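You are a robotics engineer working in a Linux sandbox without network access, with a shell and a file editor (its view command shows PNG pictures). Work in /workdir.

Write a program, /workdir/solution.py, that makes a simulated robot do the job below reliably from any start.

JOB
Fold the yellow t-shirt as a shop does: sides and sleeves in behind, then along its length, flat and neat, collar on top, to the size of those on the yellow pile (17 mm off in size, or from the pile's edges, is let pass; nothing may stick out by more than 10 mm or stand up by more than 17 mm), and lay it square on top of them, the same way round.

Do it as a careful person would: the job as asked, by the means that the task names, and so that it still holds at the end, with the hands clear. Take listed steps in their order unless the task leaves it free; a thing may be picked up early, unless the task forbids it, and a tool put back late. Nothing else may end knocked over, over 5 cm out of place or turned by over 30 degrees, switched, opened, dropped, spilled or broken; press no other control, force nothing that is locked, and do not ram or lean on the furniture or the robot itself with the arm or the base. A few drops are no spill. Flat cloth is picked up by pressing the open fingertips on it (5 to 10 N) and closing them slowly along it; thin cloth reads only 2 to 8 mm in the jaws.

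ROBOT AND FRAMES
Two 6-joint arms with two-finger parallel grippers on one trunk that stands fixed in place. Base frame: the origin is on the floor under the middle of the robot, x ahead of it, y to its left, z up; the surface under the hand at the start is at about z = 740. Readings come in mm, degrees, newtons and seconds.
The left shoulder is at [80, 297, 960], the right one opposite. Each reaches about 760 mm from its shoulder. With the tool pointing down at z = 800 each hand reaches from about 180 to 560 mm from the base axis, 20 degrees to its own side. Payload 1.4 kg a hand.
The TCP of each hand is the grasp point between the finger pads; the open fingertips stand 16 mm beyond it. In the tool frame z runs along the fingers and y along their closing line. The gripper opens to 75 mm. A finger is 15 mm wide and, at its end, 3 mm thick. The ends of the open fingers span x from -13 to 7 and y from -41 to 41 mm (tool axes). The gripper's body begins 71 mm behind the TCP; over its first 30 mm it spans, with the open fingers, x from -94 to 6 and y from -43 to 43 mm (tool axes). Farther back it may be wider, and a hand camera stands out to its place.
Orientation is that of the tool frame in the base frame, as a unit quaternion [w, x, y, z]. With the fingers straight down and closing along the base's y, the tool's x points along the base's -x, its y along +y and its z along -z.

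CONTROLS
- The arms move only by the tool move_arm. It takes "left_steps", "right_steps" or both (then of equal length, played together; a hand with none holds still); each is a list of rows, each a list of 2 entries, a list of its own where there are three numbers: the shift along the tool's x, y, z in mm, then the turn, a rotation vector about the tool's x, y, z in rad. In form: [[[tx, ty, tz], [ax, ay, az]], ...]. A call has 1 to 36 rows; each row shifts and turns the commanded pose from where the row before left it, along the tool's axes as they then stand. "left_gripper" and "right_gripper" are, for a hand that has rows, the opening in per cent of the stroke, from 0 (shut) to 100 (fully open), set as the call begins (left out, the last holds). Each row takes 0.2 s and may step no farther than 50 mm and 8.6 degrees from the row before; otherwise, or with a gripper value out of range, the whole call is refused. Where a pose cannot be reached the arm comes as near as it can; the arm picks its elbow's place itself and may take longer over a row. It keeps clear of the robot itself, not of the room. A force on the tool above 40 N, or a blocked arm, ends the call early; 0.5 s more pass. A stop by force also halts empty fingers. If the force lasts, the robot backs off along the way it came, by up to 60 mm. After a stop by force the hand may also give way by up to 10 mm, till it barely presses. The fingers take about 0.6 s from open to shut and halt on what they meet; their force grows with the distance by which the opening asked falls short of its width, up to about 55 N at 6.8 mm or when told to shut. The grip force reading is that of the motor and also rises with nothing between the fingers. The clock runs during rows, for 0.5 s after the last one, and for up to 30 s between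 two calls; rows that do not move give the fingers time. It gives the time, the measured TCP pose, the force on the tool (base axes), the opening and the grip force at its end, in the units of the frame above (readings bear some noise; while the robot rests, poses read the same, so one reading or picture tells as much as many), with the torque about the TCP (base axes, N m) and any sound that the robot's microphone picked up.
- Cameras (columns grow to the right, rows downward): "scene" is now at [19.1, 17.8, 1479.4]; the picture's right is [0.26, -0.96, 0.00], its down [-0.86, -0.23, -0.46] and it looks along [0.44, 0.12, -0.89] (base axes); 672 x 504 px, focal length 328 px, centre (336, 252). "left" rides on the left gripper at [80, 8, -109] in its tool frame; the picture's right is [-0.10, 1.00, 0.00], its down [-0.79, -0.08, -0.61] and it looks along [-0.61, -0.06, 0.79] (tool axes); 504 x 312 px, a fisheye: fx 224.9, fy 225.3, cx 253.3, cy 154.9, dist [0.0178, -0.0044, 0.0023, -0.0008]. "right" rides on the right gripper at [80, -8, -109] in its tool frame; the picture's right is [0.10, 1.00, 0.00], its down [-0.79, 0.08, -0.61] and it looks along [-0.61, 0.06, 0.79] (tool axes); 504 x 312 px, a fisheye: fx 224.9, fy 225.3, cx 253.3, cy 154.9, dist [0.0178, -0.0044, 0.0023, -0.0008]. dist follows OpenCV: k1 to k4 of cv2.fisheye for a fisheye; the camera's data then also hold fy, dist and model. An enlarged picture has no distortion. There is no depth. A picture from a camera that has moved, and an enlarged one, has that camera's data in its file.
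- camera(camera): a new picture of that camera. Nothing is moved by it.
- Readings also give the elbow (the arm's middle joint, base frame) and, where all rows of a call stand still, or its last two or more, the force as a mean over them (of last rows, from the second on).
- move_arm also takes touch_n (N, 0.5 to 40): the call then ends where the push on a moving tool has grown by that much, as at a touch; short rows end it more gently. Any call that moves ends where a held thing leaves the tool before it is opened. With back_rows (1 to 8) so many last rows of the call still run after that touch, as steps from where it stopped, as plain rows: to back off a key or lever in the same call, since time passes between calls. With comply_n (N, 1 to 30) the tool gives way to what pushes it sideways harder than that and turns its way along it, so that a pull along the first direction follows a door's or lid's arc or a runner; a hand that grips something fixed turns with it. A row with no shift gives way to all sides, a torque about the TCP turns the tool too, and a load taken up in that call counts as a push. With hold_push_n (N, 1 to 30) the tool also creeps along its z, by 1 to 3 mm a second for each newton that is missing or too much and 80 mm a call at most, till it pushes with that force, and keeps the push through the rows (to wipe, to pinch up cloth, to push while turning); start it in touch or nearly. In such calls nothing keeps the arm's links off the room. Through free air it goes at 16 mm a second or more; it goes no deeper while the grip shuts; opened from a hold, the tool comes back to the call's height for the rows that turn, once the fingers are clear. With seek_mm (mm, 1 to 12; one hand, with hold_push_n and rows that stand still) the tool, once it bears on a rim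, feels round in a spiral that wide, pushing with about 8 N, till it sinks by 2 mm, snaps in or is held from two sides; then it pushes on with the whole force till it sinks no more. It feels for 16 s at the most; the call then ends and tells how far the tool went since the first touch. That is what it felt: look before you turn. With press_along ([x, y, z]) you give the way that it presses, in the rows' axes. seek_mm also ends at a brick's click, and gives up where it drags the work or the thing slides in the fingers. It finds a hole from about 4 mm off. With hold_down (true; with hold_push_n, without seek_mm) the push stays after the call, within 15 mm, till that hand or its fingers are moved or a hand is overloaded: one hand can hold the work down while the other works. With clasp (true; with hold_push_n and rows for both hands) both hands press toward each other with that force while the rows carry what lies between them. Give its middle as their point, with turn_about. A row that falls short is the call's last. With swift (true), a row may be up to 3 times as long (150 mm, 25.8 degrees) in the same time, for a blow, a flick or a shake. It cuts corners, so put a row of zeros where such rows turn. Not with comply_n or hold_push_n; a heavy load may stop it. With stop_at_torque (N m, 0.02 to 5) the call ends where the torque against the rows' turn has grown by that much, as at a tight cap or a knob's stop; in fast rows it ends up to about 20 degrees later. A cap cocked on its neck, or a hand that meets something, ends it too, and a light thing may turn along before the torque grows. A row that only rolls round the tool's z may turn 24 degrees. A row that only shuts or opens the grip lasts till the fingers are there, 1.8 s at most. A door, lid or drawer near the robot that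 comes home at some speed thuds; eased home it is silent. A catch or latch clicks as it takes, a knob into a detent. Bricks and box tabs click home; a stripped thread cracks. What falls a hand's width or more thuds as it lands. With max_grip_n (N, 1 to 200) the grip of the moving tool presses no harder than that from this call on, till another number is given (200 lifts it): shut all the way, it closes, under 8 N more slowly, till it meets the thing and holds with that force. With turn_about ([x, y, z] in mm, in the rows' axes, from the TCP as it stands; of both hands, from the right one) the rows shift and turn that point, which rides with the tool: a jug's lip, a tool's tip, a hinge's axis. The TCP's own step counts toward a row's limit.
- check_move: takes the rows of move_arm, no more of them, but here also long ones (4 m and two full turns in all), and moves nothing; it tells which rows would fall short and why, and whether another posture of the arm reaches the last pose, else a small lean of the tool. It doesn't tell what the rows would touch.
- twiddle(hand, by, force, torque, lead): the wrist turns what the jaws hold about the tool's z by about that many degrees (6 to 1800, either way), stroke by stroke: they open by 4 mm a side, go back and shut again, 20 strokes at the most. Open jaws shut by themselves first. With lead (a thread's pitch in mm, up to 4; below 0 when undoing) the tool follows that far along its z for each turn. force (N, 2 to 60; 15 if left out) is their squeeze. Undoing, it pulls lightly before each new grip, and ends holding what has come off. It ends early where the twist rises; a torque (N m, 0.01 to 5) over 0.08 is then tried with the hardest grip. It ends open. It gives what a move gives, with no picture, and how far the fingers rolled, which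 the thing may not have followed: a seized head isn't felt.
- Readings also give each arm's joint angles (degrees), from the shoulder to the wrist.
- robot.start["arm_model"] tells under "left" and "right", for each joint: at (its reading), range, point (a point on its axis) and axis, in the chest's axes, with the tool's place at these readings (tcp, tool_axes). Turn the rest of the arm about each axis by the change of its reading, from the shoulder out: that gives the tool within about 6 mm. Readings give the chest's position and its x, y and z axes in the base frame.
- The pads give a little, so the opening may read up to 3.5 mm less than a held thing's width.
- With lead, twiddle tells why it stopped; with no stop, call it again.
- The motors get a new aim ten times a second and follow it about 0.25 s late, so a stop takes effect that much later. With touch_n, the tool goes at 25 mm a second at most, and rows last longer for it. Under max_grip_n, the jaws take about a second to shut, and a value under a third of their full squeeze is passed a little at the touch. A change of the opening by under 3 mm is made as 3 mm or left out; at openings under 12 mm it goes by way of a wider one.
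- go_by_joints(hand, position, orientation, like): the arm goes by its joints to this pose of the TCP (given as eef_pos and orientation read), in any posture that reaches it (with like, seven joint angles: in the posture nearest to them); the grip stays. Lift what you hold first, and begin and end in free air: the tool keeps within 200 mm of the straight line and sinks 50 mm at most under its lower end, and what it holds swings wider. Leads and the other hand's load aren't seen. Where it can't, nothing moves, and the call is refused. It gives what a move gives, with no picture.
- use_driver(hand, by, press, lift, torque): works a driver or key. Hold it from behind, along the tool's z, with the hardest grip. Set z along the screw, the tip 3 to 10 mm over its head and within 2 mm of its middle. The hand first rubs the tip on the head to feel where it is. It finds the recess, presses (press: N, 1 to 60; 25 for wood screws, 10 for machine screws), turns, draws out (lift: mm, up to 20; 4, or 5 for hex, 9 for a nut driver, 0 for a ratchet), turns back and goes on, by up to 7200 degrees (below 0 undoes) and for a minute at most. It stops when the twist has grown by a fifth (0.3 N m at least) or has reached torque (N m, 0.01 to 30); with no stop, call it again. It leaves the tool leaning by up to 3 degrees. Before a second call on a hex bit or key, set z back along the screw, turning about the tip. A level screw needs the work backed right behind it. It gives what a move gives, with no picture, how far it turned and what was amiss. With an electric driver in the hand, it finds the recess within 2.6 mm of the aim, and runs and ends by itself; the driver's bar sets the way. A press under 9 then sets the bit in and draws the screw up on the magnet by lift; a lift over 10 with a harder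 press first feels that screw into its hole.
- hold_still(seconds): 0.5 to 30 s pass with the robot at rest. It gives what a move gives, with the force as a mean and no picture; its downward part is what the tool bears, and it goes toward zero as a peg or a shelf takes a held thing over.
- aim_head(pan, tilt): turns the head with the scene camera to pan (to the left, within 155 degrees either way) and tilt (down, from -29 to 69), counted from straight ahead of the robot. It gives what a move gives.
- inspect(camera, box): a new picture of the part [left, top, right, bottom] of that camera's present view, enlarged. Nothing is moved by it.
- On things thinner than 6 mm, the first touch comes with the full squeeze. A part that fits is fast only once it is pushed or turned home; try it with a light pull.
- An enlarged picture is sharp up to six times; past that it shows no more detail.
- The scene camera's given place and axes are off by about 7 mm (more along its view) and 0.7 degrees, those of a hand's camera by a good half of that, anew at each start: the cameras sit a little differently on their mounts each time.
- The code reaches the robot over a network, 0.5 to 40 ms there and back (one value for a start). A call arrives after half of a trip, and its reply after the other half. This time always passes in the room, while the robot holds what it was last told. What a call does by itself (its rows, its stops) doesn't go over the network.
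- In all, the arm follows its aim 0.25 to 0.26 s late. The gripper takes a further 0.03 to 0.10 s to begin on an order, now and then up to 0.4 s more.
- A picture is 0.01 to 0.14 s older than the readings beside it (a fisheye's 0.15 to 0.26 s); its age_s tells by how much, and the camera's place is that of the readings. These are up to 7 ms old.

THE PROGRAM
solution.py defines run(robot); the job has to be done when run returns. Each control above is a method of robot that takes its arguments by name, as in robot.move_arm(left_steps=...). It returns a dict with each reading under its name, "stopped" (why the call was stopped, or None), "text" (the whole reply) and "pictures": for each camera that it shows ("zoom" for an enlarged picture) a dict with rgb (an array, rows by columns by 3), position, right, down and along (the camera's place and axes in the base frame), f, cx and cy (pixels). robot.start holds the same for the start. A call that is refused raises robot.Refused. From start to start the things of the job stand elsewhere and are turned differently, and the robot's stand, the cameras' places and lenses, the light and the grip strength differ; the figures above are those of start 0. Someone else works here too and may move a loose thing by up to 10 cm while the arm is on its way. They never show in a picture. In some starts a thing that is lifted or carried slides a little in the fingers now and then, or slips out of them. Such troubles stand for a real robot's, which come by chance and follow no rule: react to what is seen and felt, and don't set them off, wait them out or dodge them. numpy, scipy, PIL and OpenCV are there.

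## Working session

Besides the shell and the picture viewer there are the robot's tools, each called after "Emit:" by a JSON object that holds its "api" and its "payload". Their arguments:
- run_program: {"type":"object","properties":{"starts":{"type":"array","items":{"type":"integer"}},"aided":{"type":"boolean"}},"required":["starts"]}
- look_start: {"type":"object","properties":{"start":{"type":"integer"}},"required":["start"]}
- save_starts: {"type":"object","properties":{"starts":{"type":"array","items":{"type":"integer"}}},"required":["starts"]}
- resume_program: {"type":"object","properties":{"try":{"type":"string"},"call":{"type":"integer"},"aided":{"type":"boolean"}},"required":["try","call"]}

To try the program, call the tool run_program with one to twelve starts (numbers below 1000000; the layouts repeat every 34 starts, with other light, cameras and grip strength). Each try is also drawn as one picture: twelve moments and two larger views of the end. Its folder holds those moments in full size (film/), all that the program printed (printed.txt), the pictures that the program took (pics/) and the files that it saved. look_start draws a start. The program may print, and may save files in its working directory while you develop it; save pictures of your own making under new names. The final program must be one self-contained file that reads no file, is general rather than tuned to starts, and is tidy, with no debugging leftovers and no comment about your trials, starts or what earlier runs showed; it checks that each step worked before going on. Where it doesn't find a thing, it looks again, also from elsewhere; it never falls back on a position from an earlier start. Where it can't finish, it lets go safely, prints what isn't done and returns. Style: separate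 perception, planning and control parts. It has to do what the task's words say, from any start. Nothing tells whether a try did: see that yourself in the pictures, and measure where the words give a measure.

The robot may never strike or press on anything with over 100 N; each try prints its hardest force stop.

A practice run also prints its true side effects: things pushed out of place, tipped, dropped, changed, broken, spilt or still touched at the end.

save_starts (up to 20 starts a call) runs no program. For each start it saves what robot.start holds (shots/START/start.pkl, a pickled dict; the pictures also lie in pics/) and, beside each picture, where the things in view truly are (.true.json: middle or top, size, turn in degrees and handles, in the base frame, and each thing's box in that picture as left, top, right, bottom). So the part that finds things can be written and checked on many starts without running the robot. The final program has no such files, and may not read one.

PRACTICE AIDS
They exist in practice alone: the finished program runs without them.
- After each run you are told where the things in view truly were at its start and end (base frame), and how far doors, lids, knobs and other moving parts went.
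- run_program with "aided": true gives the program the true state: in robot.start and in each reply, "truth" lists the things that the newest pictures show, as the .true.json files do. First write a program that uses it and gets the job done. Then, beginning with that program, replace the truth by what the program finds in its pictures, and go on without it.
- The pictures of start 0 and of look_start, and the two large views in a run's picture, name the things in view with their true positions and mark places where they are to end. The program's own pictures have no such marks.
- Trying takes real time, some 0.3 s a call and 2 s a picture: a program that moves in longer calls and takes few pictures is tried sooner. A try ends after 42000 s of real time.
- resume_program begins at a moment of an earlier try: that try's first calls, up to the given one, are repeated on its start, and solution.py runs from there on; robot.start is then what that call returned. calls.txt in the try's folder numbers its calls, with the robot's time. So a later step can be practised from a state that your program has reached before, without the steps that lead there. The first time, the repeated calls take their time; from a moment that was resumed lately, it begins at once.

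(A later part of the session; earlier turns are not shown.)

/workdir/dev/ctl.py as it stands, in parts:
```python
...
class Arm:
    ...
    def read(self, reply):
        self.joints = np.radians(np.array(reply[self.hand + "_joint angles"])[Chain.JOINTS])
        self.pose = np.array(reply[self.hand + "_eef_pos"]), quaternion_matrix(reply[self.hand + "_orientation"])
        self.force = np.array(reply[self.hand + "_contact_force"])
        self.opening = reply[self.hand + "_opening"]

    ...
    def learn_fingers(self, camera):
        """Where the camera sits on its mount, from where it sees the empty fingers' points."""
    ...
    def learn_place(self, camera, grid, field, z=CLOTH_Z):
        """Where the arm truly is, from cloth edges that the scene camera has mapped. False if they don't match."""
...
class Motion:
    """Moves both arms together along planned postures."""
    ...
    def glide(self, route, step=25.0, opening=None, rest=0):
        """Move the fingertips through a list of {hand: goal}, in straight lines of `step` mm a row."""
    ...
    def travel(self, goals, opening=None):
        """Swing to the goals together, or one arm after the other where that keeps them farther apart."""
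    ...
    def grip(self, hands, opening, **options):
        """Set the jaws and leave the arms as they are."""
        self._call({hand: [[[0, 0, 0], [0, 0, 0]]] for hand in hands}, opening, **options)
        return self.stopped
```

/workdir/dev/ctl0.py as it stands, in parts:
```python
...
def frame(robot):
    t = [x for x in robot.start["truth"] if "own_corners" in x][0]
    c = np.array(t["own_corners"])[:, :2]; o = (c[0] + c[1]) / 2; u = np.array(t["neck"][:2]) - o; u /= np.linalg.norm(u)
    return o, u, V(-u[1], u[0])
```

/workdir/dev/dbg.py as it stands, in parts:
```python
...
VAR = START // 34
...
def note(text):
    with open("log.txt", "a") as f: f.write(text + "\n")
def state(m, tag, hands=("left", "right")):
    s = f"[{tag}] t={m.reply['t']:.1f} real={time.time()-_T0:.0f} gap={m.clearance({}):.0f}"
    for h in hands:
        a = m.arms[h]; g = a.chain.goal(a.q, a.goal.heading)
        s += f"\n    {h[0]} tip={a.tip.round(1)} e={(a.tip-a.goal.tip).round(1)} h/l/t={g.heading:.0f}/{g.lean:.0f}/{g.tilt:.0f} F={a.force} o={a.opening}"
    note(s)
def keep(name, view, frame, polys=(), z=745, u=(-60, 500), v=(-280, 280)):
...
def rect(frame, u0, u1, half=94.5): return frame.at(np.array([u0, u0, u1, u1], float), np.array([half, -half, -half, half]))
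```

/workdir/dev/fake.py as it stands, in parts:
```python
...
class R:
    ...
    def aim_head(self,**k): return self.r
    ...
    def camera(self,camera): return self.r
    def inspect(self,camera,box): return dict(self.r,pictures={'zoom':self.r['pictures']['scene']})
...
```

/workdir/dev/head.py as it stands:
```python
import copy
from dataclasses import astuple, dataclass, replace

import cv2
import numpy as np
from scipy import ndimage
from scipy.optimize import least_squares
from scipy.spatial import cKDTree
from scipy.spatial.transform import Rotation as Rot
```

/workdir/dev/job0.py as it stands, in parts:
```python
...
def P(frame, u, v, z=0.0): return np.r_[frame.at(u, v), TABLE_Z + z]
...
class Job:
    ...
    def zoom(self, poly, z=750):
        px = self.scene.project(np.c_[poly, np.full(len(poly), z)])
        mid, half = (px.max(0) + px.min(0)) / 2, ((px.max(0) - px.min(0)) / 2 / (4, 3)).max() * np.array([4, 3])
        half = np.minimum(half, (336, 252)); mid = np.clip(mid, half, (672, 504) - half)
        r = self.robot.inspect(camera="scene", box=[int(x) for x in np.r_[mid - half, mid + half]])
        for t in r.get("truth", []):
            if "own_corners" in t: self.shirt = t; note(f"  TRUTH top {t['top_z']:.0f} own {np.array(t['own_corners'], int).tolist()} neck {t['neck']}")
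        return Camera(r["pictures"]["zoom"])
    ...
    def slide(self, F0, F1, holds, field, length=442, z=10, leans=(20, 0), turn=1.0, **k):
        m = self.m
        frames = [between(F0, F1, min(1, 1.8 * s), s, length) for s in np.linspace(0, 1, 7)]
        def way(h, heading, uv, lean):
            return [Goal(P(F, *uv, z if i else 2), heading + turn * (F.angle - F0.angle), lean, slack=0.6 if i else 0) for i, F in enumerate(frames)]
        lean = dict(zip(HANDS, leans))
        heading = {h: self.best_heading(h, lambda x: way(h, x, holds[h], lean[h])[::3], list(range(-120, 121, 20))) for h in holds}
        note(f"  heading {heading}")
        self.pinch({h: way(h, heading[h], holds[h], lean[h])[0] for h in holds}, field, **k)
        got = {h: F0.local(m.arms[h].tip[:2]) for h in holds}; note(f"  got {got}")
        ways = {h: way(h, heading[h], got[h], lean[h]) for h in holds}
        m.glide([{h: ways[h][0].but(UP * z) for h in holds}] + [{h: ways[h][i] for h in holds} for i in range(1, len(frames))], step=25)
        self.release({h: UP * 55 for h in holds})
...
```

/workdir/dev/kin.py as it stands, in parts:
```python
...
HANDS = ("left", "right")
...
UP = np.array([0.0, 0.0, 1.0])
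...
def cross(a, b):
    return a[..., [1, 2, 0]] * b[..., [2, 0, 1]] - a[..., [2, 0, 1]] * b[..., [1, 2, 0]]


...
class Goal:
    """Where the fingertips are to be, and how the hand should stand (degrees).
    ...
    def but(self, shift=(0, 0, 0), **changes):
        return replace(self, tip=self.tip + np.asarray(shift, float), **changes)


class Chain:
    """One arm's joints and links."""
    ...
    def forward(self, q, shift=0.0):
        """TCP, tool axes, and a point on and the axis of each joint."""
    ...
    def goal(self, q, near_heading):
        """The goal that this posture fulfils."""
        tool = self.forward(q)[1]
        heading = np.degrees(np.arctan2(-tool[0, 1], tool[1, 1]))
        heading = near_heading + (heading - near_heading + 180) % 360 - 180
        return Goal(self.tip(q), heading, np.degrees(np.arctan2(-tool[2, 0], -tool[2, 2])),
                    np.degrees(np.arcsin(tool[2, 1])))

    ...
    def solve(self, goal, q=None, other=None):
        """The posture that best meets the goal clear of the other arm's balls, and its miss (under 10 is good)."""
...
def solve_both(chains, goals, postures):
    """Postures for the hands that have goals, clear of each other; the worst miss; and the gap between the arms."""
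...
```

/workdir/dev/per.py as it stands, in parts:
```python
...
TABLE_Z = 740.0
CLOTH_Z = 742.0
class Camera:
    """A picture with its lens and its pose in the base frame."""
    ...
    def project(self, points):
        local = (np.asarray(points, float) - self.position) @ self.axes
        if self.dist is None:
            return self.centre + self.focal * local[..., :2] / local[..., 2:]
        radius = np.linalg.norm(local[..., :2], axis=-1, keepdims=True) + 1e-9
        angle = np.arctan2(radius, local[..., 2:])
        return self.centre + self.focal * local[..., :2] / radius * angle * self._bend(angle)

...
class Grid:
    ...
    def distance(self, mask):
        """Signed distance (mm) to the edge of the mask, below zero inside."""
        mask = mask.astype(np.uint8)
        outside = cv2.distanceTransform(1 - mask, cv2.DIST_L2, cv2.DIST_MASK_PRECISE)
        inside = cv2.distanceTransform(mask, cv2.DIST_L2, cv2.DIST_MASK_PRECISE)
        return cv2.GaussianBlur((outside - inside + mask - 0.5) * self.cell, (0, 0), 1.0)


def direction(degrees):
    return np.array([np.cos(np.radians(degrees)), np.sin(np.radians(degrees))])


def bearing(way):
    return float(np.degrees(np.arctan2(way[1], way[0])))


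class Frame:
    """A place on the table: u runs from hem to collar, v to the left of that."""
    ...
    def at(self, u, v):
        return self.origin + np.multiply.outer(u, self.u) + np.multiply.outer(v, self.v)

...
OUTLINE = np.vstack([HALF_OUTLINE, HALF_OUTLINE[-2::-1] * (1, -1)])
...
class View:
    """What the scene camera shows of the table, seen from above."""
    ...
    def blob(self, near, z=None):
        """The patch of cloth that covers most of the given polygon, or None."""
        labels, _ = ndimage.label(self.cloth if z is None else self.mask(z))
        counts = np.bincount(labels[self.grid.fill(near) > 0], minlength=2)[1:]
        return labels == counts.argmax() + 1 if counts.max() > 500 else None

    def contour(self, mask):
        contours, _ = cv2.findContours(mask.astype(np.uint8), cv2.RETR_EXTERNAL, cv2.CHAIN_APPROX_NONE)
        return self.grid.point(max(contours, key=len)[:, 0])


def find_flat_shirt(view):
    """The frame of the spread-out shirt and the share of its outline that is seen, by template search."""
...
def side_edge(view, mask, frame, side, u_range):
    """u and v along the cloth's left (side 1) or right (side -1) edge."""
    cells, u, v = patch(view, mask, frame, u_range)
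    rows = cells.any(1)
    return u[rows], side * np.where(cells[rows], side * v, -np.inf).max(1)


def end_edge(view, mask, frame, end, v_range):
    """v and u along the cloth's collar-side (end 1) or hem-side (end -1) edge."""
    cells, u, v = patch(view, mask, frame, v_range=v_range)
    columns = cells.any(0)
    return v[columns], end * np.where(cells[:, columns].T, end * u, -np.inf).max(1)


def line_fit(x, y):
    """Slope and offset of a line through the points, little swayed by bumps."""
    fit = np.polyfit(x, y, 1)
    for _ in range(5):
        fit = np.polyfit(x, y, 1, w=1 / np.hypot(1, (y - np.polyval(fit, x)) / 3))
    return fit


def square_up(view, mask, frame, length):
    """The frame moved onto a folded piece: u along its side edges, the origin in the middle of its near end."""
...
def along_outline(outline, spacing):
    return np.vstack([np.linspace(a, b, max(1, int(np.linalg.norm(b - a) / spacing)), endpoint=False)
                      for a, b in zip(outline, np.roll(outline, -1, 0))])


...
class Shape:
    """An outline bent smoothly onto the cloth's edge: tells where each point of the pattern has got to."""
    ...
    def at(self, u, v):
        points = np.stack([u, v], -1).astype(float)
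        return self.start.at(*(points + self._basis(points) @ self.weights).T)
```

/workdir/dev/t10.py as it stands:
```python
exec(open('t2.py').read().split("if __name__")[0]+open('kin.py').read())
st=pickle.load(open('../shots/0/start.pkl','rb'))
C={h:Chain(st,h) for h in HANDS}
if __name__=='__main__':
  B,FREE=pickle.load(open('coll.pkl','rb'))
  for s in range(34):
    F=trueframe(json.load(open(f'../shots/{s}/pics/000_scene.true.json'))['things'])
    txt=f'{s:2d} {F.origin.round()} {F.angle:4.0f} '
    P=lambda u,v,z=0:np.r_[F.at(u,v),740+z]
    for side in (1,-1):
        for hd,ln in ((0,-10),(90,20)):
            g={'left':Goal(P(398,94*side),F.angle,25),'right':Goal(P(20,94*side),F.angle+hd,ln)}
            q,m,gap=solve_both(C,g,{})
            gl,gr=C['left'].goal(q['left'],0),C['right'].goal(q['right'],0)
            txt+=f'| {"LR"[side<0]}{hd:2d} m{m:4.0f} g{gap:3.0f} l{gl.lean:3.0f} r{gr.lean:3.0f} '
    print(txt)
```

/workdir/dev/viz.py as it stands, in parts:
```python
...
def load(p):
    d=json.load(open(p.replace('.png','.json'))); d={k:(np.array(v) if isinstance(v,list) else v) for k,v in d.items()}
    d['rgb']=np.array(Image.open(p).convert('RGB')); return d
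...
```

```bash
cd /workdir/dev; cat tops.py viz.py fake.py t11.py; ls ../runs/ | tail -15; python3 tops.py 010 3 300
```

```text
import sys,glob,os,numpy as np,cv2
from viz import sheet
from PIL import Image
# tops.py RUN names(comma) width [starts]
runs=sorted(glob.glob(f'/workdir/runs/{sys.argv[1]}_start*'),key=lambda p:int(p.split('start')[-1].split('_')[0]))
if len(sys.argv)>4: runs=[r for r in runs if r.split('start')[-1] in sys.argv[4].split(',')]
names=sys.argv[2].split(','); w=int(sys.argv[3]); ims=[]
runs=[r for r in runs if any(os.path.exists(f'{r}/top_{n}.png') for n in names)]
for r in runs:
    for n in names:
        f=f'{r}/top_{n}.png'
        i=np.array(Image.open(f).convert('RGB')) if os.path.exists(f) else np.zeros((560,560,3),np.uint8)
        i=cv2.resize(i,(w,int(w*i.shape[0]/i.shape[1])),interpolation=cv2.INTER_AREA); cv2.putText(i,r.split('start')[-1]+':'+n,(3,14),0,.5,(255,255,255),2); cv2.putText(i,r.split('start')[-1]+':'+n,(3,14),0,.5,(0,0,0),1); ims.append(i)
cols=max(1,1700//w//len(names))*len(names)
sheet(ims,'/tmp/a.png',cols)
import numpy as np, cv2, json, glob, os, sys
from PIL import Image
def load(p):
    d=json.load(open(p.replace('.png','.json'))); d={k:(np.array(v) if isinstance(v,list) else v) for k,v in d.items()}
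    d['rgb']=np.array(Image.open(p).convert('RGB')); return d
def project(c,P):
    d=np.asarray(P,float)-c['position']; x,y,z=d@c['right'],d@c['down'],d@c['along']
    if c.get('model')=='fisheye':
        r=np.hypot(x,y)+1e-9; th=np.arctan2(r,z); k=c['dist']; td=th*(1+k[0]*th**2+k[1]*th**4+k[2]*th**6+k[3]*th**8)
        return np.stack([c['cx']+c['f']*td*x/r,c['cy']+c['fy']*td*y/r],-1)
    return np.stack([c['cx']+c['f']*x/z,c['cy']+c['f']*y/z],-1)
def top(c,x0=100,x1=900,y0=-700,y1=600,z=742,s=1.0,grid=True):
    X,Y=np.meshgrid(np.arange(x1,x0,-s),np.arange(y1,y0,-s),indexing='ij')
    uv=project(c,np.stack([X,Y,np.full_like(X,z)],-1)).astype(np.float32)
    im=cv2.remap(c['rgb'],uv[...,0]-.5,uv[...,1]-.5,cv2.INTER_LINEAR)
    if grid:
        for x in range(-200,1300,100):
            for y in range(-1000,1000,100):
                cv2.drawMarker(im,(int((y1-y)/s),int((x1-x)/s)),(0,0,255),cv2.MARKER_CROSS,7)
            cv2.putText(im,str(x),(0,int((x1-x)/s)),0,.4,(0,0,255))
        for y in range(-1000,1000,100): cv2.putText(im,str(y),(int((y1-y)/s),10),0,.4,(0,0,255))
    return im
def sheet(ims,out,cols=3,w=None):
    ims=[np.array(Image.open(i).convert('RGB')) if isinstance(i,str) else i for i in ims]
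    if w: ims=[cv2.resize(i,(w,int(i.shape[0]*w/i.shape[1])),interpolation=cv2.INTER_AREA) for i in ims]
    W=max(i.shape[1] for i in ims);H=max(i.shape[0] for i in ims);rows=(len(ims)+cols-1)//cols
    S=np.zeros((rows*H,cols*W,3),np.uint8)
    for k,i in enumerate(ims): S[k//cols*H:k//cols*H+i.shape[0],k%cols*W:k%cols*W+i.shape[1]]=i
    Image.fromarray(S).save(out)
def last(): return sorted(glob.glob('/workdir/runs/*'),key=lambda p:int(os.path.basename(p).split('_')[0]))[-1]
if __name__=='__main__':
    # viz.py run pattern cols width [from to]
    run=last() if sys.argv[1]=='last' else glob.glob('/workdir/runs/'+sys.argv[1]+'*')[0]
    fs=sorted(glob.glob(run+'/'+sys.argv[2])); fs=[f for f in fs if '/000_' not in f]
    if len(sys.argv)>5: fs=eval('fs['+sys.argv[5]+']')
    ims=[]
    for f in fs:
        i=np.array(Image.open(f).convert('RGB')); cv2.putText(i,os.path.basename(f)[:-4],(4,18),0,.6,(255,255,0),2); ims.append(i)
    sheet(ims,'/tmp/a.png',int(sys.argv[3]),int(sys.argv[4])); print(len(fs))
def ray(c,u,v):
    x=(u-c['cx'])/c['f']; y=(v-c['cy'])/c.get('fy',c['f'])
    if c.get('model')=='fisheye':
        td=np.hypot(x,y); th=td; k=c['dist']
        for _ in range(8): th=td/(1+k[0]*th**2+k[1]*th**4+k[2]*th**6+k[3]*th**8)
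        d=np.array([x/td*np.sin(th),y/td*np.sin(th),np.cos(th)])
    else: d=np.array([x,y,1.])
    d=d[0]*c['right']+d[1]*c['down']+d[2]*c['along']; return d/np.linalg.norm(d)
def tri(obs):
    A=np.zeros((3,3));b=np.zeros(3)
    for c,u,v in obs:
        d=ray(c,u,v);M=np.eye(3)-np.outer(d,d);A+=M;b+=M@c['position']
    return np.linalg.solve(A,b)
def onplane(c,u,v,z):
    d=ray(c,u,v); return c['position']+d*(z-c['position'][2])/d[2]
"""dry run: perfect arms, still pictures"""
import sys,os,pickle,json,numpy as np
os.makedirs('/tmp/fake_start'+sys.argv[1],exist_ok=True); os.chdir('/tmp/fake_start'+sys.argv[1]); open('log.txt','w')
exec(open('/workdir/solution.py').read())
s=int(sys.argv[1])%34
class R:
    class Refused(Exception): pass
    def __init__(self):
        self.start=pickle.load(open(f'/workdir/shots/{s}/start.pkl','rb')); self.r=dict(self.start); self.r['stopped']=None
        self.r['truth']=json.load(open(f'/workdir/shots/{s}/pics/000_scene.true.json'))['things']
        self.C={h:Chain(self.start,h) for h in HANDS}; self.q={h:self.C[h].zero.copy() for h in HANDS}; self.cmd={h:(self.C[h].tcp,self.C[h].tool) for h in HANDS}
    def aim_head(self,**k): return self.r
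    def hold_still(self,**k): return self.r
    def camera(self,camera): return self.r
    def inspect(self,camera,box): return dict(self.r,pictures={'zoom':self.r['pictures']['scene']})
    def move_arm(self,**k):
        self.n=getattr(self,"n",0)+1
        for h in HANDS:
            if h+'_steps' not in k: continue
            assert len(k[h+'_steps'])<=36
            for sh,tu in k[h+'_steps']:
                assert np.linalg.norm(sh)<=50 and np.linalg.norm(tu)<=.15
                p,T=self.cmd[h]; self.cmd[h]=p,T=p+T@sh,T@Rot.from_rotvec(tu).as_matrix()
                for _ in range(4):
                    a,A,pts,ax=self.C[h].forward(self.q[h]); Jm=np.vstack([cross(ax,a-pts).T,ax.T*100])
                    self.q[h]=self.q[h]+np.linalg.solve(Jm.T@Jm+np.eye(6),Jm.T@np.r_[p-a,100*Rot.from_matrix(T@A.T).as_rotvec()])
            a,A,_,_=self.C[h].forward(self.q[h]); d=np.degrees(self.q[h])
            self.r[h+'_joint angles']=[d[0],d[1],0,*d[2:]]; self.r[h+'_eef_pos']=a; x=Rot.from_matrix(A).as_quat(); self.r[h+'_orientation']=[x[3],*x[:3]]
            if h+'_gripper' in k: self.r[h+'_opening']=max(k[h+'_gripper']*.75,2.5)
            n=len(k[h+'_steps'])
        self.r['t']+=n*.2+.5
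        return dict(self.r)
FRICTION=FRICTION*0
Arm.learn_place=lambda *a,**k:True; Arm.learn_fingers=lambda *a,**k:None
if os.environ.get('IDEAL','1')=='1':
    _fo=fit_outline; _n=[0]
    def fit_outline(view,frame,outline,mask=None):
        _n[0]+=1
        return _fo(view,frame,outline,mask) if _n[0]<=2 else (frame,1.0)
    def side_edge(view,mask,frame,side,r): u=np.arange(*r,dtype=float); return u,np.full(len(u),94.*side)
    def end_edge(view,mask,frame,end,r): v=np.arange(*r,dtype=float); return v,np.full(len(v),(442. if _n[0]<99 else 229.) if end>0 else 0.)
    View.blob=lambda self,near,z=None: self.grid.fill(near)>0
run(R())
exec(open('t10.py').read().split("if __name__=='__main__':\n  B")[0])
import itertools
def cen(x,y,a): return Frame(np.array([x,y])-215*direction(a),a)
for th,cx,cy in ((-72,450,90),(-60,450,90),(-50,440,80),(-60,420,60),(-85,440,70)):
    F=cen(cx,cy,th); P=lambda u,v,z=0:np.r_[F.at(u,v),740+z]; print(th,cx,cy)
    res=[]
    for hl,hr in itertools.product((0,25,45,90),(180,155,135,90)):
        q={};o=[]
        for u,z,sl in ((395,3,0),(300,130,.6),(200,170,.6),(100,120,.6),(5,25,.6)):
            g={'left':Goal(P(u,72,z),th+hl,25,slack=sl),'right':Goal(P(u,-72,z),th+hr,20,slack=sl)}
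            q,m,gap=solve_both(C,g,q); o.append((m,gap))
            if u==395: ln=[C[h].goal(q[h],0).lean for h in HANDS]
        o=np.array(o); res.append((o[:,0].max(),hl,hr,o[:,0].round(),o[:,1].round(),np.round(ln)))
    for r in sorted(res,key=lambda r:r[0])[:5]: print('   ',*r[1:])
009_start0
009_start1
009_start2
010_start0
010_start115
010_start162
010_start190
010_start209
010_start256
010_start296
010_start316
010_start342
010_start404
010_start61
010_start85
```

View /tmp/a.png

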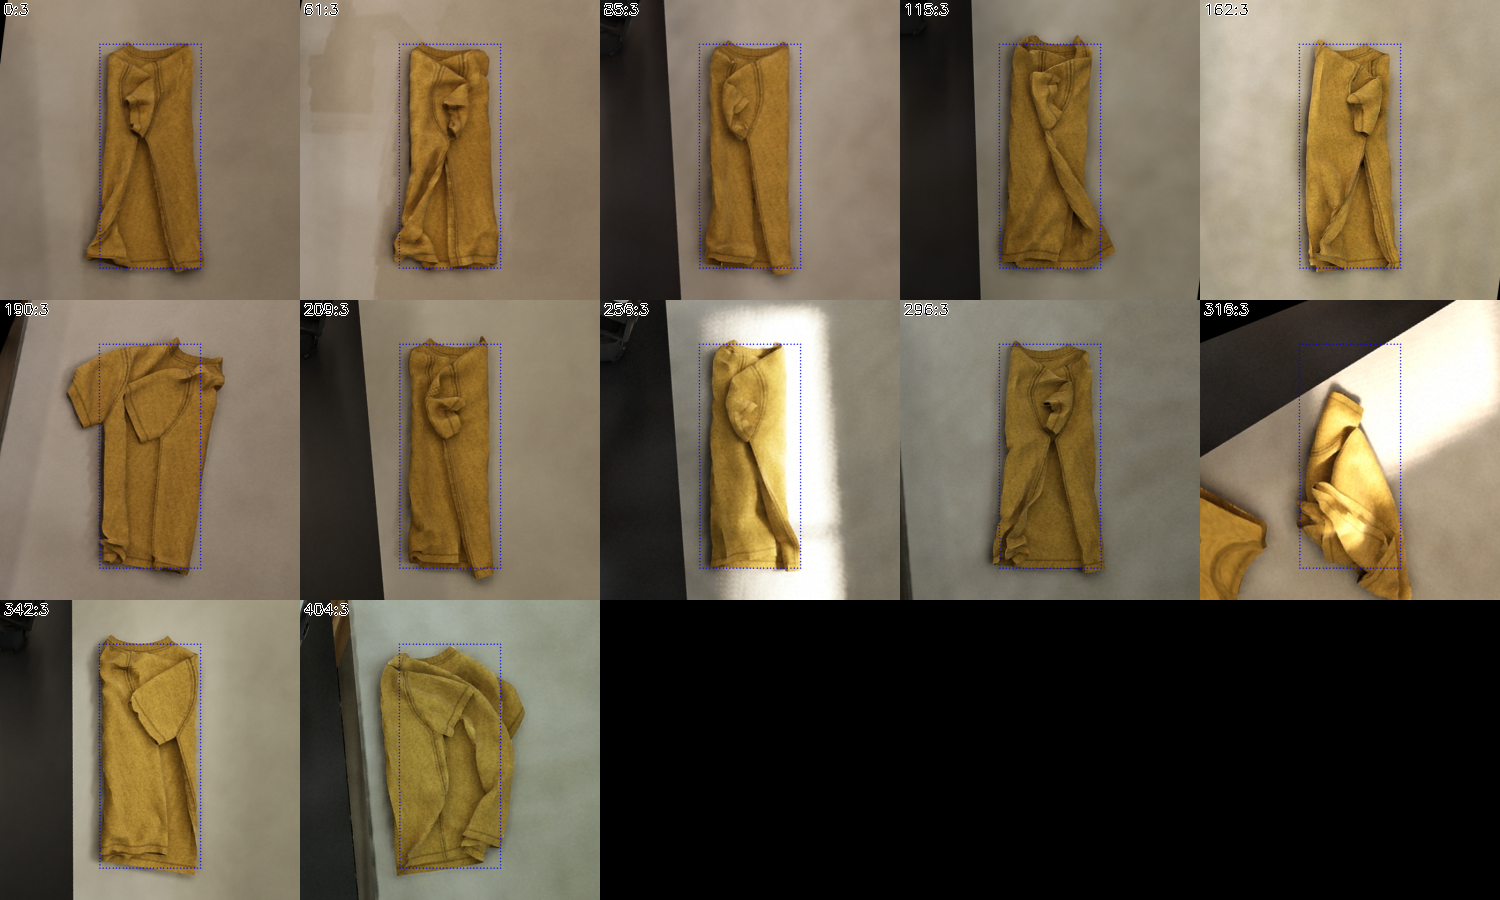

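```bash
cd /workdir/dev; cat > t13.py <<'E'
import glob,pickle,numpy as np
exec(open('head.py').read()+open('per.py').read()+open('kin.py').read())
np.set_printoptions(precision=2,suppress=True,linewidth=170)
A=[];B=[];D=[]
for r in glob.glob('/workdir/runs/010_*'):
    s=int(r.split('start')[-1])%34; st=pickle.load(open(f'/workdir/shots/{s}/start.pkl','rb'))
    for h,q,lead,tip,F,err in pickle.load(open(r+'/presses.pkl','rb')):
        c=Chain(st,h); tcp,T,pts,ax=c.forward(q-err[:6]); J=np.vstack([cross(ax,tcp-pts).T/1000,ax.T])
        M=np.linalg.inv(J.T)[:3]*lead; A.append(M);B.append(F)
        c.shift=np.r_[err[6:8],0]; t=c.tip(q); rad=(t-c.points[0])[:2]; R=np.linalg.norm(rad); rad/=R
        D.append((R,(t-tip)[:2]@rad,(t-tip)[:2]@[-rad[1],rad[0]],(t-tip)[2],*F,F[:2]@rad,*np.degrees(lead),c.goal(q,0).lean))
A=np.vstack(A);B=np.concatenate(B);K=np.linalg.lstsq(A,B,rcond=None)[0];print(K,np.std(A@K-B),np.std(B))
D=np.array(D);D=D[D[:,0].argsort()];print(D[::4].round(1))
E
python3 t13.py
```

```text
[-20.44 -28.59   1.25 -25.2   -4.17  -6.83] 3.8397586206810663 7.12957837426246
[[217.7   0.6  -0.1  13.    9.    3.6  12.5   3.1   1.1   1.5   2.7  -6.3   2.1   2.  -36.9]
 [228.1   2.3  -1.8  14.8   0.5  -0.3  18.6   0.5  -0.7   3.7   1.8  -5.   -1.    0.5  -4.1]
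 [241.2   2.4  -0.7  10.    0.1  -1.1   9.7  -0.6   0.3   2.7  -0.6  -4.    0.9   0.8 -18.4]
 [287.6  -6.4  -1.   17.4  -7.5   0.5  24.6  -7.5   0.2   4.5  -0.1  -8.3   1.2   1.8   9.3]
 [303.2   5.9   0.9  11.4  -2.9  -2.2   7.3  -3.5  -0.3   2.7  -0.5  -3.6  -1.1  -0.9 -18.3]
 [316.   -0.8  -0.2  10.6   0.   -0.7  13.3  -0.   -0.4   2.7   1.3  -4.2  -1.4  -0.7  12.1]
 [353.   -1.    2.2  16.1  -1.2  -2.5  13.4  -2.3  -0.1   3.8   1.5  -4.9  -0.4   0.9   9.1]
 [377.4  -2.7  -1.1  13.9  -3.6  -4.6   9.   -5.8   0.2   3.3  -1.   -4.5   0.8   0.8  -1. ]
 [388.1  -0.3   0.   12.2  -0.8  -0.6  10.1  -1.   -0.4   3.    0.8  -3.1  -0.8  -0.5   9.8]
 [394.5  -2.    2.1  10.2   0.   -0.1   8.7  -0.1  -0.3   2.9   1.2  -3.5  -0.6   1.   -2.2]
 [412.3  -2.2   0.3  18.2  -1.9   0.8  11.2  -0.9  -0.5   4.2   0.7  -3.9   1.3  -0.9  -0.4]
 [468.2  -3.1   0.4  14.8  -1.7   2.2   9.7  -1.7   0.6   3.9   0.9  -3.6  -1.   -0.9  11.7]
 [475.2  -0.4   1.9  15.9  -4.2  -2.8   7.9  -5.    0.2   2.9   0.   -5.    1.4  -1.6  -6.7]
 [479.9   4.2   0.2  15.7   4.1   0.9  14.5   4.   -0.3   3.7   2.8  -3.9  -1.    1.2  -5.8]
 [484.9   0.3   1.9  11.1  -3.1  -2.8   5.6  -4.1  -0.4   3.2  -0.8  -3.3  -0.7   1.1  -2.3]
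 [490.3   5.8  -1.3  21.6  -1.1   0.8  10.3  -1.1   0.3   4.    1.7  -3.2  -0.9  -0.8  13. ]
 [499.8   7.4   0.8  10.2  -3.9  -1.7   4.   -4.2   0.3   2.2  -0.6  -2.2   1.4  -0.8  13. ]
 [510.9   4.5   0.1  17.4  -1.1   0.   10.   -1.1   0.3   3.6   2.   -3.1   0.9   0.8  20.4]
 [519.   -2.9   1.9  21.5  -8.4   1.7  10.9  -8.5   0.4   4.3   1.3  -4.5   0.7  -0.8   8.3]
 [526.2   4.3  -0.2  22.1  -2.5  -0.2   7.3  -2.5   0.3   4.4  -1.3  -3.    0.9  -1.1   9.9]
 [537.9   3.4   1.5  10.1  -6.4  -3.5   5.1  -7.3  -0.3   3.1  -1.2  -2.1  -0.9   0.9  13.1]
 [569.4   8.3   0.5  13.6  -6.8  -0.9   8.   -6.8  -0.3   3.5   0.4  -2.4   1.1  -1.2  22.4]
 [656.2  12.8  -2.5  13.5  -5.5   2.3   5.7  -6.   -0.3   3.4   0.4   0.1  -1.    1.1  38.1]]
```

```bash
cd /workdir/dev; cat > t11.py <<'E'
exec(open('t10.py').read().split("if __name__=='__main__':\n  B")[0])
import itertools,sys
def cen(x,y,a): return Frame(np.array([x,y])-215*direction(a),a)
for th,cx,cy in ((-72,460,60),(-72,460,100),(-80,470,70),(-72,420,70),(-62,470,80)):
    F=cen(cx,cy,th); P=lambda u,v,z=0:np.r_[F.at(u,v),740+z]; print(th,cx,cy)
    res=[]
    for hl,hr in itertools.product((0,30,55,90),(180,150,120,90)):
        q={};o=[]
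        for u,z,sl in ((400,3,0.1),(300,130,.6),(200,170,.6),(100,120,.6),(5,25,.6)):
            g={'left':Goal(P(u,80,z),th+hl,25,slack=sl),'right':Goal(P(u,-80,z),th+hr,20,slack=sl)}
            q,m,gap=solve_both(C,g,q); o.append((m,gap))
            if u==400: ln=[(round(C[h].goal(q[h],0).lean),round(C[h].goal(q[h],0).tilt)) for h in HANDS]
            if u==5: ln2=[(round(C[h].goal(q[h],0).lean),round(C[h].goal(q[h],0).tilt)) for h in HANDS]
        o=np.array(o); res.append((o[:,0].max(),hl,hr,o[:,0].round(),o[:,1].round(),ln,ln2))
    for r in sorted(res,key=lambda r:r[0])[:5]: print('   ',*r[1:])
E
python3 t11.py
```

```text
-72 460 60
    0 90 [3. 0. 0. 0. 1.] [39. 34. 40. 38. 38.] [(46, 1), (15, 0)] [(25, -3), (21, 10)]
    30 90 [5. 0. 0. 0. 1.] [39. 38. 35. 38. 53.] [(43, -1), (19, 0)] [(17, -2), (24, 8)]
    30 180 [5. 1. 1. 1. 1.] [38. 38. 38. 34. 43.] [(42, -1), (26, -1)] [(15, -3), (30, -3)]
    0 180 [14.  0.  0.  1.  0.] [38. 43. 38. 36. 54.] [(46, 2), (25, -1)] [(21, -3), (29, -3)]
    55 180 [27.  2.  2.  2.  1.] [37. 38. 38. 38. 38.] [(41, -4), (44, -1)] [(19, -4), (38, -2)]
-72 460 100
    0 90 [2. 0. 0. 1. 3.] [41. 35. 38. 34. 38.] [(44, 0), (16, 0)] [(23, -2), (30, 11)]
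    30 180 [3. 1. 1. 1. 2.] [38. 38. 38. 40. 53.] [(38, -1), (26, 0)] [(18, -2), (36, -5)]
    30 90 [6. 0. 1. 1. 3.] [38. 38. 35. 34. 65.] [(43, -2), (22, 0)] [(19, -2), (31, 11)]
    0 180 [7. 0. 0. 0. 2.] [38. 40. 44. 45. 56.] [(45, -1), (25, 0)] [(23, -2), (36, -5)]
    55 180 [24.  2.  1.  1.  2.] [37. 38. 38. 38. 38.] [(38, -3), (29, -2)] [(19, -2), (40, -2)]
-80 470 70
    0 180 [4. 1. 0. 1. 2.] [35. 37. 39. 38. 57.] [(46, 2), (19, 0)] [(24, -3), (37, -4)]
    0 90 [4. 1. 1. 1. 2.] [36. 35. 38. 38. 55.] [(46, 2), (14, 0)] [(24, -2), (39, 8)]
    30 180 [5. 1. 1. 1. 2.] [38. 38. 38. 38. 52.] [(42, -1), (27, 0)] [(18, -3), (37, -4)]
    30 90 [13.  0.  1.  2.  2.] [38. 38. 38. 38. 63.] [(44, -2), (23, 0)] [(21, -1), (39, 8)]
    55 180 [30.  2.  1.  1.  2.] [37. 38. 38. 38. 38.] [(42, -4), (44, -1)] [(19, -2), (40, -2)]
-72 420 70
    0 180 [2. 0. 0. 0. 0.] [38. 35. 39. 44. 52.] [(37, 0), (15, 0)] [(22, -2), (29, -3)]
    30 180 [3. 1. 0. 0. 0.] [38. 38. 38. 38. 38.] [(36, -1), (26, 0)] [(19, -3), (26, -5)]
    30 90 [8. 0. 0. 0. 9.] [38. 38. 41. 44. 38.] [(41, -2), (21, 0)] [(20, -5), (9, 27)]
    0 90 [ 1.  0.  0.  0. 10.] [34. 38. 40. 42. 37.] [(41, 0), (13, 0)] [(28, -3), (14, 26)]
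    90 120 [13.  4. 17. 17.  4.] [35. 38. 38. 38. 38.] [(36, -4), (46, -1)] [(13, -3), (49, 6)]
-62 470 80
    30 90 [1. 0. 0. 1. 1.] [38. 38. 45. 41. 45.] [(42, 0), (20, 0)] [(14, -2), (22, 8)]
    0 90 [2. 0. 0. 0. 2.] [45. 35. 39. 43. 38.] [(46, 1), (18, 0)] [(24, -4), (17, 12)]
    30 180 [6. 0. 0. 1. 0.] [38. 38. 38. 38. 38.] [(42, -2), (27, -1)] [(17, -3), (25, -5)]
    0 180 [13.  0.  0.  1.  0.] [38. 39. 39. 45. 47.] [(46, 2), (24, 0)] [(19, -3), (26, -3)]
    55 90 [22.  1.  2.  2.  4.] [38. 38. 38. 38. 38.] [(42, -3), (28, 0)] [(20, -4), (23, 18)]
```

```bash
cd /workdir/dev; cat > job1.py <<'E'

PARK = {"left": Goal(np.array([150.0, 540, 1000]), 70, 10, slack=1), "right": Goal(np.array([90.0, -540, 1000]), -82, 10, slack=1)}
def above(xy, z=0.0): return np.r_[xy, TABLE_Z + z]
def centred(x, y, angle, length=432): return Frame(np.array([x, y]) - length / 2 * direction(angle), angle)
def between(a, b, shift, turn, length=432):
    mid = a.at(length / 2, 0) + shift * (b.at(length / 2, 0) - a.at(length / 2, 0))
    return centred(*mid, a.angle + turn * (b.angle - a.angle), length)
def half_outline(hem, shoulder):
    """face down, with the flap on the +v side folded in"""
    return np.vstack([[(0, hem), (418, shoulder)], OUTLINE[OUTLINE[:, 1] < 80][:-1], [(0, -164.5)]])

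class Job:
    def __init__(self, robot):
        self.robot, self.m = robot, Motion(robot)
        robot.aim_head(pan=-10, tilt=60)
        self.scene = None
    def zoom(self, poly, z=750):
        px = self.scene.project(np.c_[poly, np.full(len(poly), z)])
        mid, half = (px.max(0) + px.min(0)) / 2, ((px.max(0) - px.min(0)) / 2 / (4, 3)).max() * np.array([4, 3])
        half = np.minimum(half, (336, 252)); mid = np.clip(mid, half, (672, 504) - half)
        r = self.robot.inspect(camera="scene", box=[int(x) for x in np.r_[mid - half, mid + half]])
        for t in r.get("truth", []):
            if "own_corners" in t: self.shirt = t; note(f"  TRUTH top {t['top_z']:.0f} own {np.array(t['own_corners'], int).tolist()} neck {t['neck']}")
        return Camera(r["pictures"]["zoom"])
    def look(self, poly=None, z=CLOTH_Z):
        self.m.travel(PARK)
        if self.scene is None:
            r = self.robot.camera(camera="scene"); self.truth = r.get("truth")
            self.scene = Camera(r["pictures"]["scene"])
        self.view = View([self.scene] if poly is None else [self.zoom(poly)], z)
        return self.view
    def calibrate(self, hands, field, z=CLOTH_Z):
        for h in hands:
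            cam = Camera(self.robot.camera(camera=h)["pictures"][h]); a = self.m.arms[h]
            a.learn_fingers(cam); a.learn_place(cam, self.view.grid, field, z)
    def cost(self, hand, goals):
        q, total = None, 0.0
        for goal in goals:
            q, miss = self.m.chains[hand].solve(goal, q); total += miss
        return total
    def best(self, hand, ways):
        costs = [self.cost(hand, way) for way in ways]; note(f"  costs {hand} {np.round(costs).astype(int)}")
        return ways[int(np.argmin(costs))]
    def pinch(self, goals, field, opening=40, press=14, z=CLOTH_Z):
        m = self.m
        m.travel({h: g.but(UP * 70) for h, g in goals.items()}, opening)
        if field is not None: self.calibrate(goals, field, z)
        m.glide([{h: g.but(UP * 28) for h, g in goals.items()}], step=15)
        todo = dict(goals)
        def down(h):
            out = (goals[h].tip - m.chains[h].points[0]) * (1, 1, 0); reach = np.linalg.norm(out)
            return -UP - out / reach * 0.004 * max(reach - 470, 0)
        for attempt in range(3):
            m.glide([todo, {h: g.but(down(h) * press) for h, g in todo.items()}], step=12)
            for _ in range(2):
                more = {h: press + 2 * attempt - (m.arms[h].tip[2] - m.arms[h].goal.tip[2]) for h in todo}
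                more = {h: m.arms[h].goal.but(down(h) * d) for h, d in more.items() if d > 4}
                if more: note("  deeper " + str(list(more))); m.glide([more], step=12)
            state(m, "press", todo)
            m.grip(todo, 0, max_grip_n=40)
            state(m, "shut", todo)
            note("  landed " + str({h: (m.arms[h].tip - goals[h].tip).round(1) for h in todo}))
            todo = {h: g for h, g in todo.items() if m.arms[h].opening < 0.8}
            if not todo: return True
            note("  MISSED " + str(list(todo)))
            m.glide([{h: g.but(UP * 22) for h, g in todo.items()}], step=15)
            m.grip(todo, opening + 8)
        return False
    def release(self, ways, opening=40):
        m = self.m
        state(m, "laid", ways)
        m.grip(ways, opening)
        m.glide([{h: m.arms[h].goal.but(w, slack=0.5) for h, w in ways.items()}], step=25)
    def turn(self, shape, F1, field):
        m = self.m; F0 = shape.frame
        frames = [between(F0, F1, min(1, 1.8 * s), s) for s in np.linspace(0, 1, 7)]
        def way(heading, uv, lean):
            return [Goal(above(F.at(*uv), 10 if i else 2), heading + F.angle - F0.angle, lean, slack=0.6 if i else 0) for i, F in enumerate(frames)]
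        chosen = {}
        for h, holds, lean in (("left", [(30, 135)], 5), ("right", [(362, -165), (325, -205), (280, -185), (230, -135)], 20)):
            for hold in holds:
                uv = F0.local(shape.at(*hold))
                chosen[h] = self.best(h, [way(x, uv, lean)[::3] for x in range(-60, 141, 20)])
                if self.cost(h, chosen[h]) < 25: break
            note(f"  hold {h} {hold} heading {chosen[h][0].heading}")
        self.pinch({h: w[0] for h, w in chosen.items()}, field)
        ways = {h: way(w[0].heading, F0.local(m.arms[h].tip[:2]), w[0].lean) for h, w in chosen.items()}
        m.glide([{h: w[0].but(UP * 10) for h, w in ways.items()}] + [{h: w[i] for h, w in ways.items()} for i in range(1, len(frames))], step=25)
        self.release({h: UP * 55 for h in ways})
    def flip(self, shape, G, hem, shoulder, field):
        m = self.m; F = shape.frame
        spots = {"left": (26, -hem), "right": (394, -shoulder)}; turn = {"left": 0, "right": 180}
        g = {h: Goal(above(shape.at(*spots[h]), 2), F.angle + turn[h], 12) for h in HANDS}
        self.pinch(g, field)
        span = np.linalg.norm((m.arms["left"].tip - m.arms["right"].tip)[:2]) + 4
        end = {"left": G.at(26, hem * 0.96), "right": G.at(26 + span, shoulder * 0.97)}
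        def line(x_left, x_right, z, slack=1.0):
            left = end["left"] + G.v * (x_left - end["left"][0]) / G.v[0]
            way = np.array([x_right - x_left, -np.sqrt(span ** 2 - (x_right - x_left) ** 2)])
            return {h: Goal(above(left + way * (h == "right"), z), bearing(way) + turn[h], 12, slack=slack) for h in HANDS}
        xl, xr = end["left"][0], end["right"][0]
        first = {h: g[h].but(np.r_[F.v * 20, 60], slack=.5) for h in HANDS}
        m.glide([first, line(232, 250, 340)], step=35)
        state(m, "top"); self.zoom(rect(G, -60, 500, 330), 900)
        m.glide([line(245, 350, 235), line(xl - 45, xr - 45, 38), line(xl, xr, 14, .5)], step=25)
        self.release({h: np.r_[G.v * 12, 55] for h in g})
    def fold_over(self, shape, edge, style, field):
        """fold the near flap over so that its edge comes to v = edge(u)"""
        m = self.m; F = shape.frame
        spots = {"left": (16, -150), "right": (324, -239)}
        turn = {"across": {"left": 0, "right": 180}, "along": {"left": 90, "right": 90}}[style]
        lean = {"across": 8, "along": -12}[style]
        g = {h: Goal(above(shape.at(*spots[h]), 2), F.angle + turn[h], lean) for h in HANDS}
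        self.pinch(g, field)
        got = {h: F.local(m.arms[h].tip[:2]) for h in g}; note(f"  got {got}")
        def arc(a, z=None):
            goals = {}
            for h in HANDS:
                u = got[h][0]; r = edge(u) - got[h][1]
                v = edge(u) - r * np.cos(a) - {"left": 14, "right": 18}[h] * a / np.pi
                goals[h] = replace(g[h], tip=above(F.at(u, v), z if z is not None else 8 + 0.8 * r * np.sin(a) + 22 * a / np.pi), slack=.4)
            return goals
        m.glide([arc(a) for a in np.radians([25, 55, 90, 125, 155, 175])] + [arc(np.pi, 20)], step=22)
        self.release({h: np.r_[F.v * 18, 50] for h in g})
    def fold_length(self, F, collar, width, style, field, keep_len=232):
        m = self.m
        if style == "one":
            g = {"right": Goal(above(F.at(collar - 26, 0), 2), F.angle + 90, 20)}
        else:
            g = {"left": Goal(above(F.at(collar - 38, width / 2 - 12), 2), F.angle + style[0], 30, slack=0.05),
                 "right": Goal(above(F.at(collar - 36, -width / 2 + 14), 2), F.angle + style[1], 20, slack=0.05)}
        self.pinch(g, field, z=748, opening=46)
        got = {h: F.local(m.arms[h].tip[:2]) for h in g}; note(f"  got {got}")
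        fold = collar - keep_len - 6
        def arc(a, z=None):
            goals = {}
            for h in g:
                r = got[h][0] - fold
                goals[h] = replace(g[h], tip=above(F.at(fold + r * np.cos(a) + 22 * a / np.pi, got[h][1]), z if z is not None else 8 + 0.8 * r * np.sin(a) + 26 * a / np.pi), slack=.5)
            return goals
        m.glide([arc(a) for a in np.radians([15, 40, 65, 90])], step=25)
        state(m, "mid", g); self.zoom(rect(F, -60, 500, 250), 800)
        m.glide([arc(a) for a in np.radians([115, 140, 160, 175])] + [arc(np.pi, 22)], step=22)
        self.zoom(rect(F, -100, 300, 200), 760)
        self.release({h: np.r_[-F.u * 25 + F.v * 8 * np.sign(got[h][1]), 50] for h in g})
        return Frame(F.at(fold + 6, 0), F.angle + 180)
    def drag(self, K, Q, field, lift=16, lead=360, bend=0.0):
        m = self.m
        spot = np.array([13.0, -80]); start, end = K.at(*spot), Q.at(*spot)
        pull = bearing(spot - (112, 0))
        a0, a1 = K.angle + pull, Q.angle + pull + bend
        entry = end - lead * direction(a1); d = np.linalg.norm(entry - start)
        ctrl = [start, start + 0.25 * d * direction(a0 - 25), entry - 0.2 * d * direction(a1 + 25), entry]
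        t = np.linspace(0, 1, 12)[:, None]
        path = np.vstack([(1 - t) ** 3 * ctrl[0] + 3 * (1 - t) ** 2 * t * ctrl[1] + 3 * (1 - t) * t ** 2 * ctrl[2] + t ** 3 * ctrl[3], np.linspace(entry, end, 10)[1:]])
        angle, angles = K.angle, [K.angle]
        for a, b in zip(path, path[1:]):
            angle += np.degrees(np.linalg.norm(b - a) / 178 * np.sin(np.radians(bearing(b - a) - angle - pull))); angles.append(angle)
        note(f"  drag path {path[::4].round().tolist()} predicted angle error {angle - Q.angle:.1f}")
        def height(p):
            out = np.linalg.norm(np.maximum(np.abs(Q.local(p) - (114.5, 0)) - (114.5, 94.5), 0))
            return 22 + (42 + lift - 22 + 10) * np.clip((170 - out) / 120, 0, 1)
        def way(heading):
            return [Goal(above(p, height(p) if i else 2), heading + (a - K.angle) * (0.8 if i else 0), 25, slack=0.7 if i else 0.02) for i, (p, a) in enumerate(zip(path, angles))]
        heading = self.best("right", [way(x)[::5] for x in range(20, 101, 20)])[0].heading
        goals = way(heading); note(f"  heading {heading} pull {a0:.0f}")
        self.pinch({"right": goals[0]}, field, z=755, opening=60)
        m.glide([{"right": goals[0].but(UP * 20)}] + [{"right": g} for g in goals[1:12]], step=25); self.zoom(rect(Q, -100, 500, 350))
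        m.glide([{"right": g} for g in goals[12:17]], step=20); self.zoom(rect(Q, -100, 400, 250))
        m.glide([{"right": g} for g in goals[17:]] + [{"right": replace(goals[-1], tip=above(end, 50))}], step=15); self.zoom(rect(Q, -100, 330, 200))
        self.release({"right": np.r_[direction(a1) * 25, 50]}, 55)

def fit_box(view, mask, frame):
    """frame (origin in the middle of its near end), length and width of the rectangle that the cloth's edge follows"""
    edge = view.contour(mask)
    (_, _, _) = cv2.minAreaRect(edge.astype(np.float32))
    local = frame.local(edge); lo, hi = np.percentile(local, 8, 0), np.percentile(local, 92, 0)
    def gaps(x):
        return (np.abs(Frame(x[:2], x[2]).local(edge)) - x[3:]).max(1)
    x = np.r_[frame.at(*(lo + hi) / 2), frame.angle, (hi - lo) / 2]
    for width in (10, 3): x = least_squares(gaps, x, loss="cauchy", f_scale=width, x_scale=[1, 1, .4, 1, 1]).x
    return Frame(x[:2] - x[3] * direction(x[2]), x[2]), 2 * x[3], 2 * x[4]
E
cat > p8.py <<'E'

def run(robot):
    J = Job(robot); m = J.m
    view = J.look(); F, share = find_flat_shirt(view)
    top = max((t for t in J.truth if "own_corners" not in t and "shirt" in t["name"]), key=lambda t: t["top_z"])
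    Q = Frame(np.array(top["centre"][:2]) - 114.5 * direction(top["yaw"] + 90), top["yaw"] + 90); note(f"pile {Q.origin} {Q.angle}")
    def shape_of(F, outline, name):
        view = J.look(rect(F, -60, 500, 300)); mask = view.blob(rect(F, 0, 400))
        s = Shape(view.contour(mask), F, outline)
        note(f"{name}: shift {F.local(s.frame.origin)} {s.frame.angle - F.angle:.1f} share {s.share:.2f} strain {s.strain:.1f}")
        keep(name, view, s.frame, [s.at(*along_outline(outline, 10).T)])
        return s, mask, view.grid.distance(mask)
    s, mask, field = shape_of(F, OUTLINE, "0")
    T = centred(475, 160, -68)
    J.turn(s, T, field)
    s, mask, field = shape_of(T, OUTLINE, "1")
    hem, shoulder = [82, 88][VAR % 2], 97
    G = centred(465, 85, -73)
    J.flip(s, G, hem, shoulder, field)
    s, mask, field = shape_of(G, half_outline(hem, shoulder), "2")
    F = s.frame
    u, v = side_edge(J.view, mask, F, 1, (10, 400)); line = line_fit(u, v); note(f"  far edge {v[::43]}")
    J.fold_over(s, lambda u: np.polyval(line, u) - np.interp(u, (0, 400), (2 * hem * 0.96, 190)), ["across", "along"][VAR // 2 % 2], field)
    view = J.look(rect(F, -60, 500, 300), 748); mask = view.blob(rect(F, 0, 400))
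    F3 = square_up(view, mask, F, 440)
    (ul, vl), (ur, vr) = side_edge(view, mask, F3, 1, (10, 400)), side_edge(view, mask, F3, -1, (10, 400))
    collar = np.percentile(end_edge(view, mask, F3, 1, (-70, 70))[1], 95)
    note(f"3: shift {F.local(F3.origin)} {F3.angle - F.angle:.1f} left {vl[::43]} right {vr[::43]} collar {collar}")
    keep("3", view, F3, [rect(F3, 0, 418)])
    K = J.fold_length(F3, collar, np.median((vl - vr)[-40:]), [(30, 90), (30, 180), "one"][VAR % 3], view.grid.distance(mask))
    view = J.look(rect(K, -100, 350, 220), 754); mask = view.blob(rect(K, 0, 200))
    K2, length, width = fit_box(view, mask, K)
    note(f"4: shift {K.local(K2.origin)} {K2.angle - K.angle:.1f} size {length:.0f} {width:.0f}")
    keep("4", view, K2, [rect(K2, 0, 229)], z=760, u=(-60, 300), v=(-180, 180))
    J.drag(K2, Q, view.grid.distance(mask), lift=[16, 35][VAR // 6 % 2])
    view = J.look(rect(Q, -100, 330, 200), 790)
    note(f"5: corners {Q.local(np.array(J.shirt['own_corners'])[:, :2]).round().tolist()}")
    keep("5", view, Q, [rect(Q, 0, 229)], z=795, u=(-60, 300), v=(-180, 180))
    state(m, "end")
E
python3 -c "
import json;d=json.load(open('/workdir/shots/0/pics/000_scene.true.json'))
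for t in d['things']: print(t)"
```

```text
{'name': 'yellow t-shirt', 'centre': [487.0, 161.0, 742.0], 'corners': [[243.0, 13.0, 742.0], [581.0, -100.0, 743.0], [621.0, 403.0, 743.0], [270.0, 345.0, 742.0]], 'top_z': 748.0, 'own_corners': [[270.0, 345.0, 742.0], [243.0, 13.0, 742.0], [581.0, -100.0, 743.0], [621.0, 403.0, 743.0]], 'lies_open': 1.0, 'neck': [689.0, 145.0, 742.0], 'box': [238, 157, 413, 319]}
{'name': 'folded yellow t-shirt', 'centre': [367.0, -370.0, 771.0], 'size': [189.0, 229.0, 21.0], 'yaw': -70.0, 'tilt': 0, 'foot_top_z': [761.0, 782.0], 'box': [495, 261, 601, 359]}
{'name': 'folded yellow t-shirt', 'centre': [375.0, -361.0, 750.0], 'size': [189.0, 229.0, 21.0], 'yaw': -72.0, 'tilt': 0, 'foot_top_z': [738.0, 762.0], 'box': [489, 264, 540, 357]}
```

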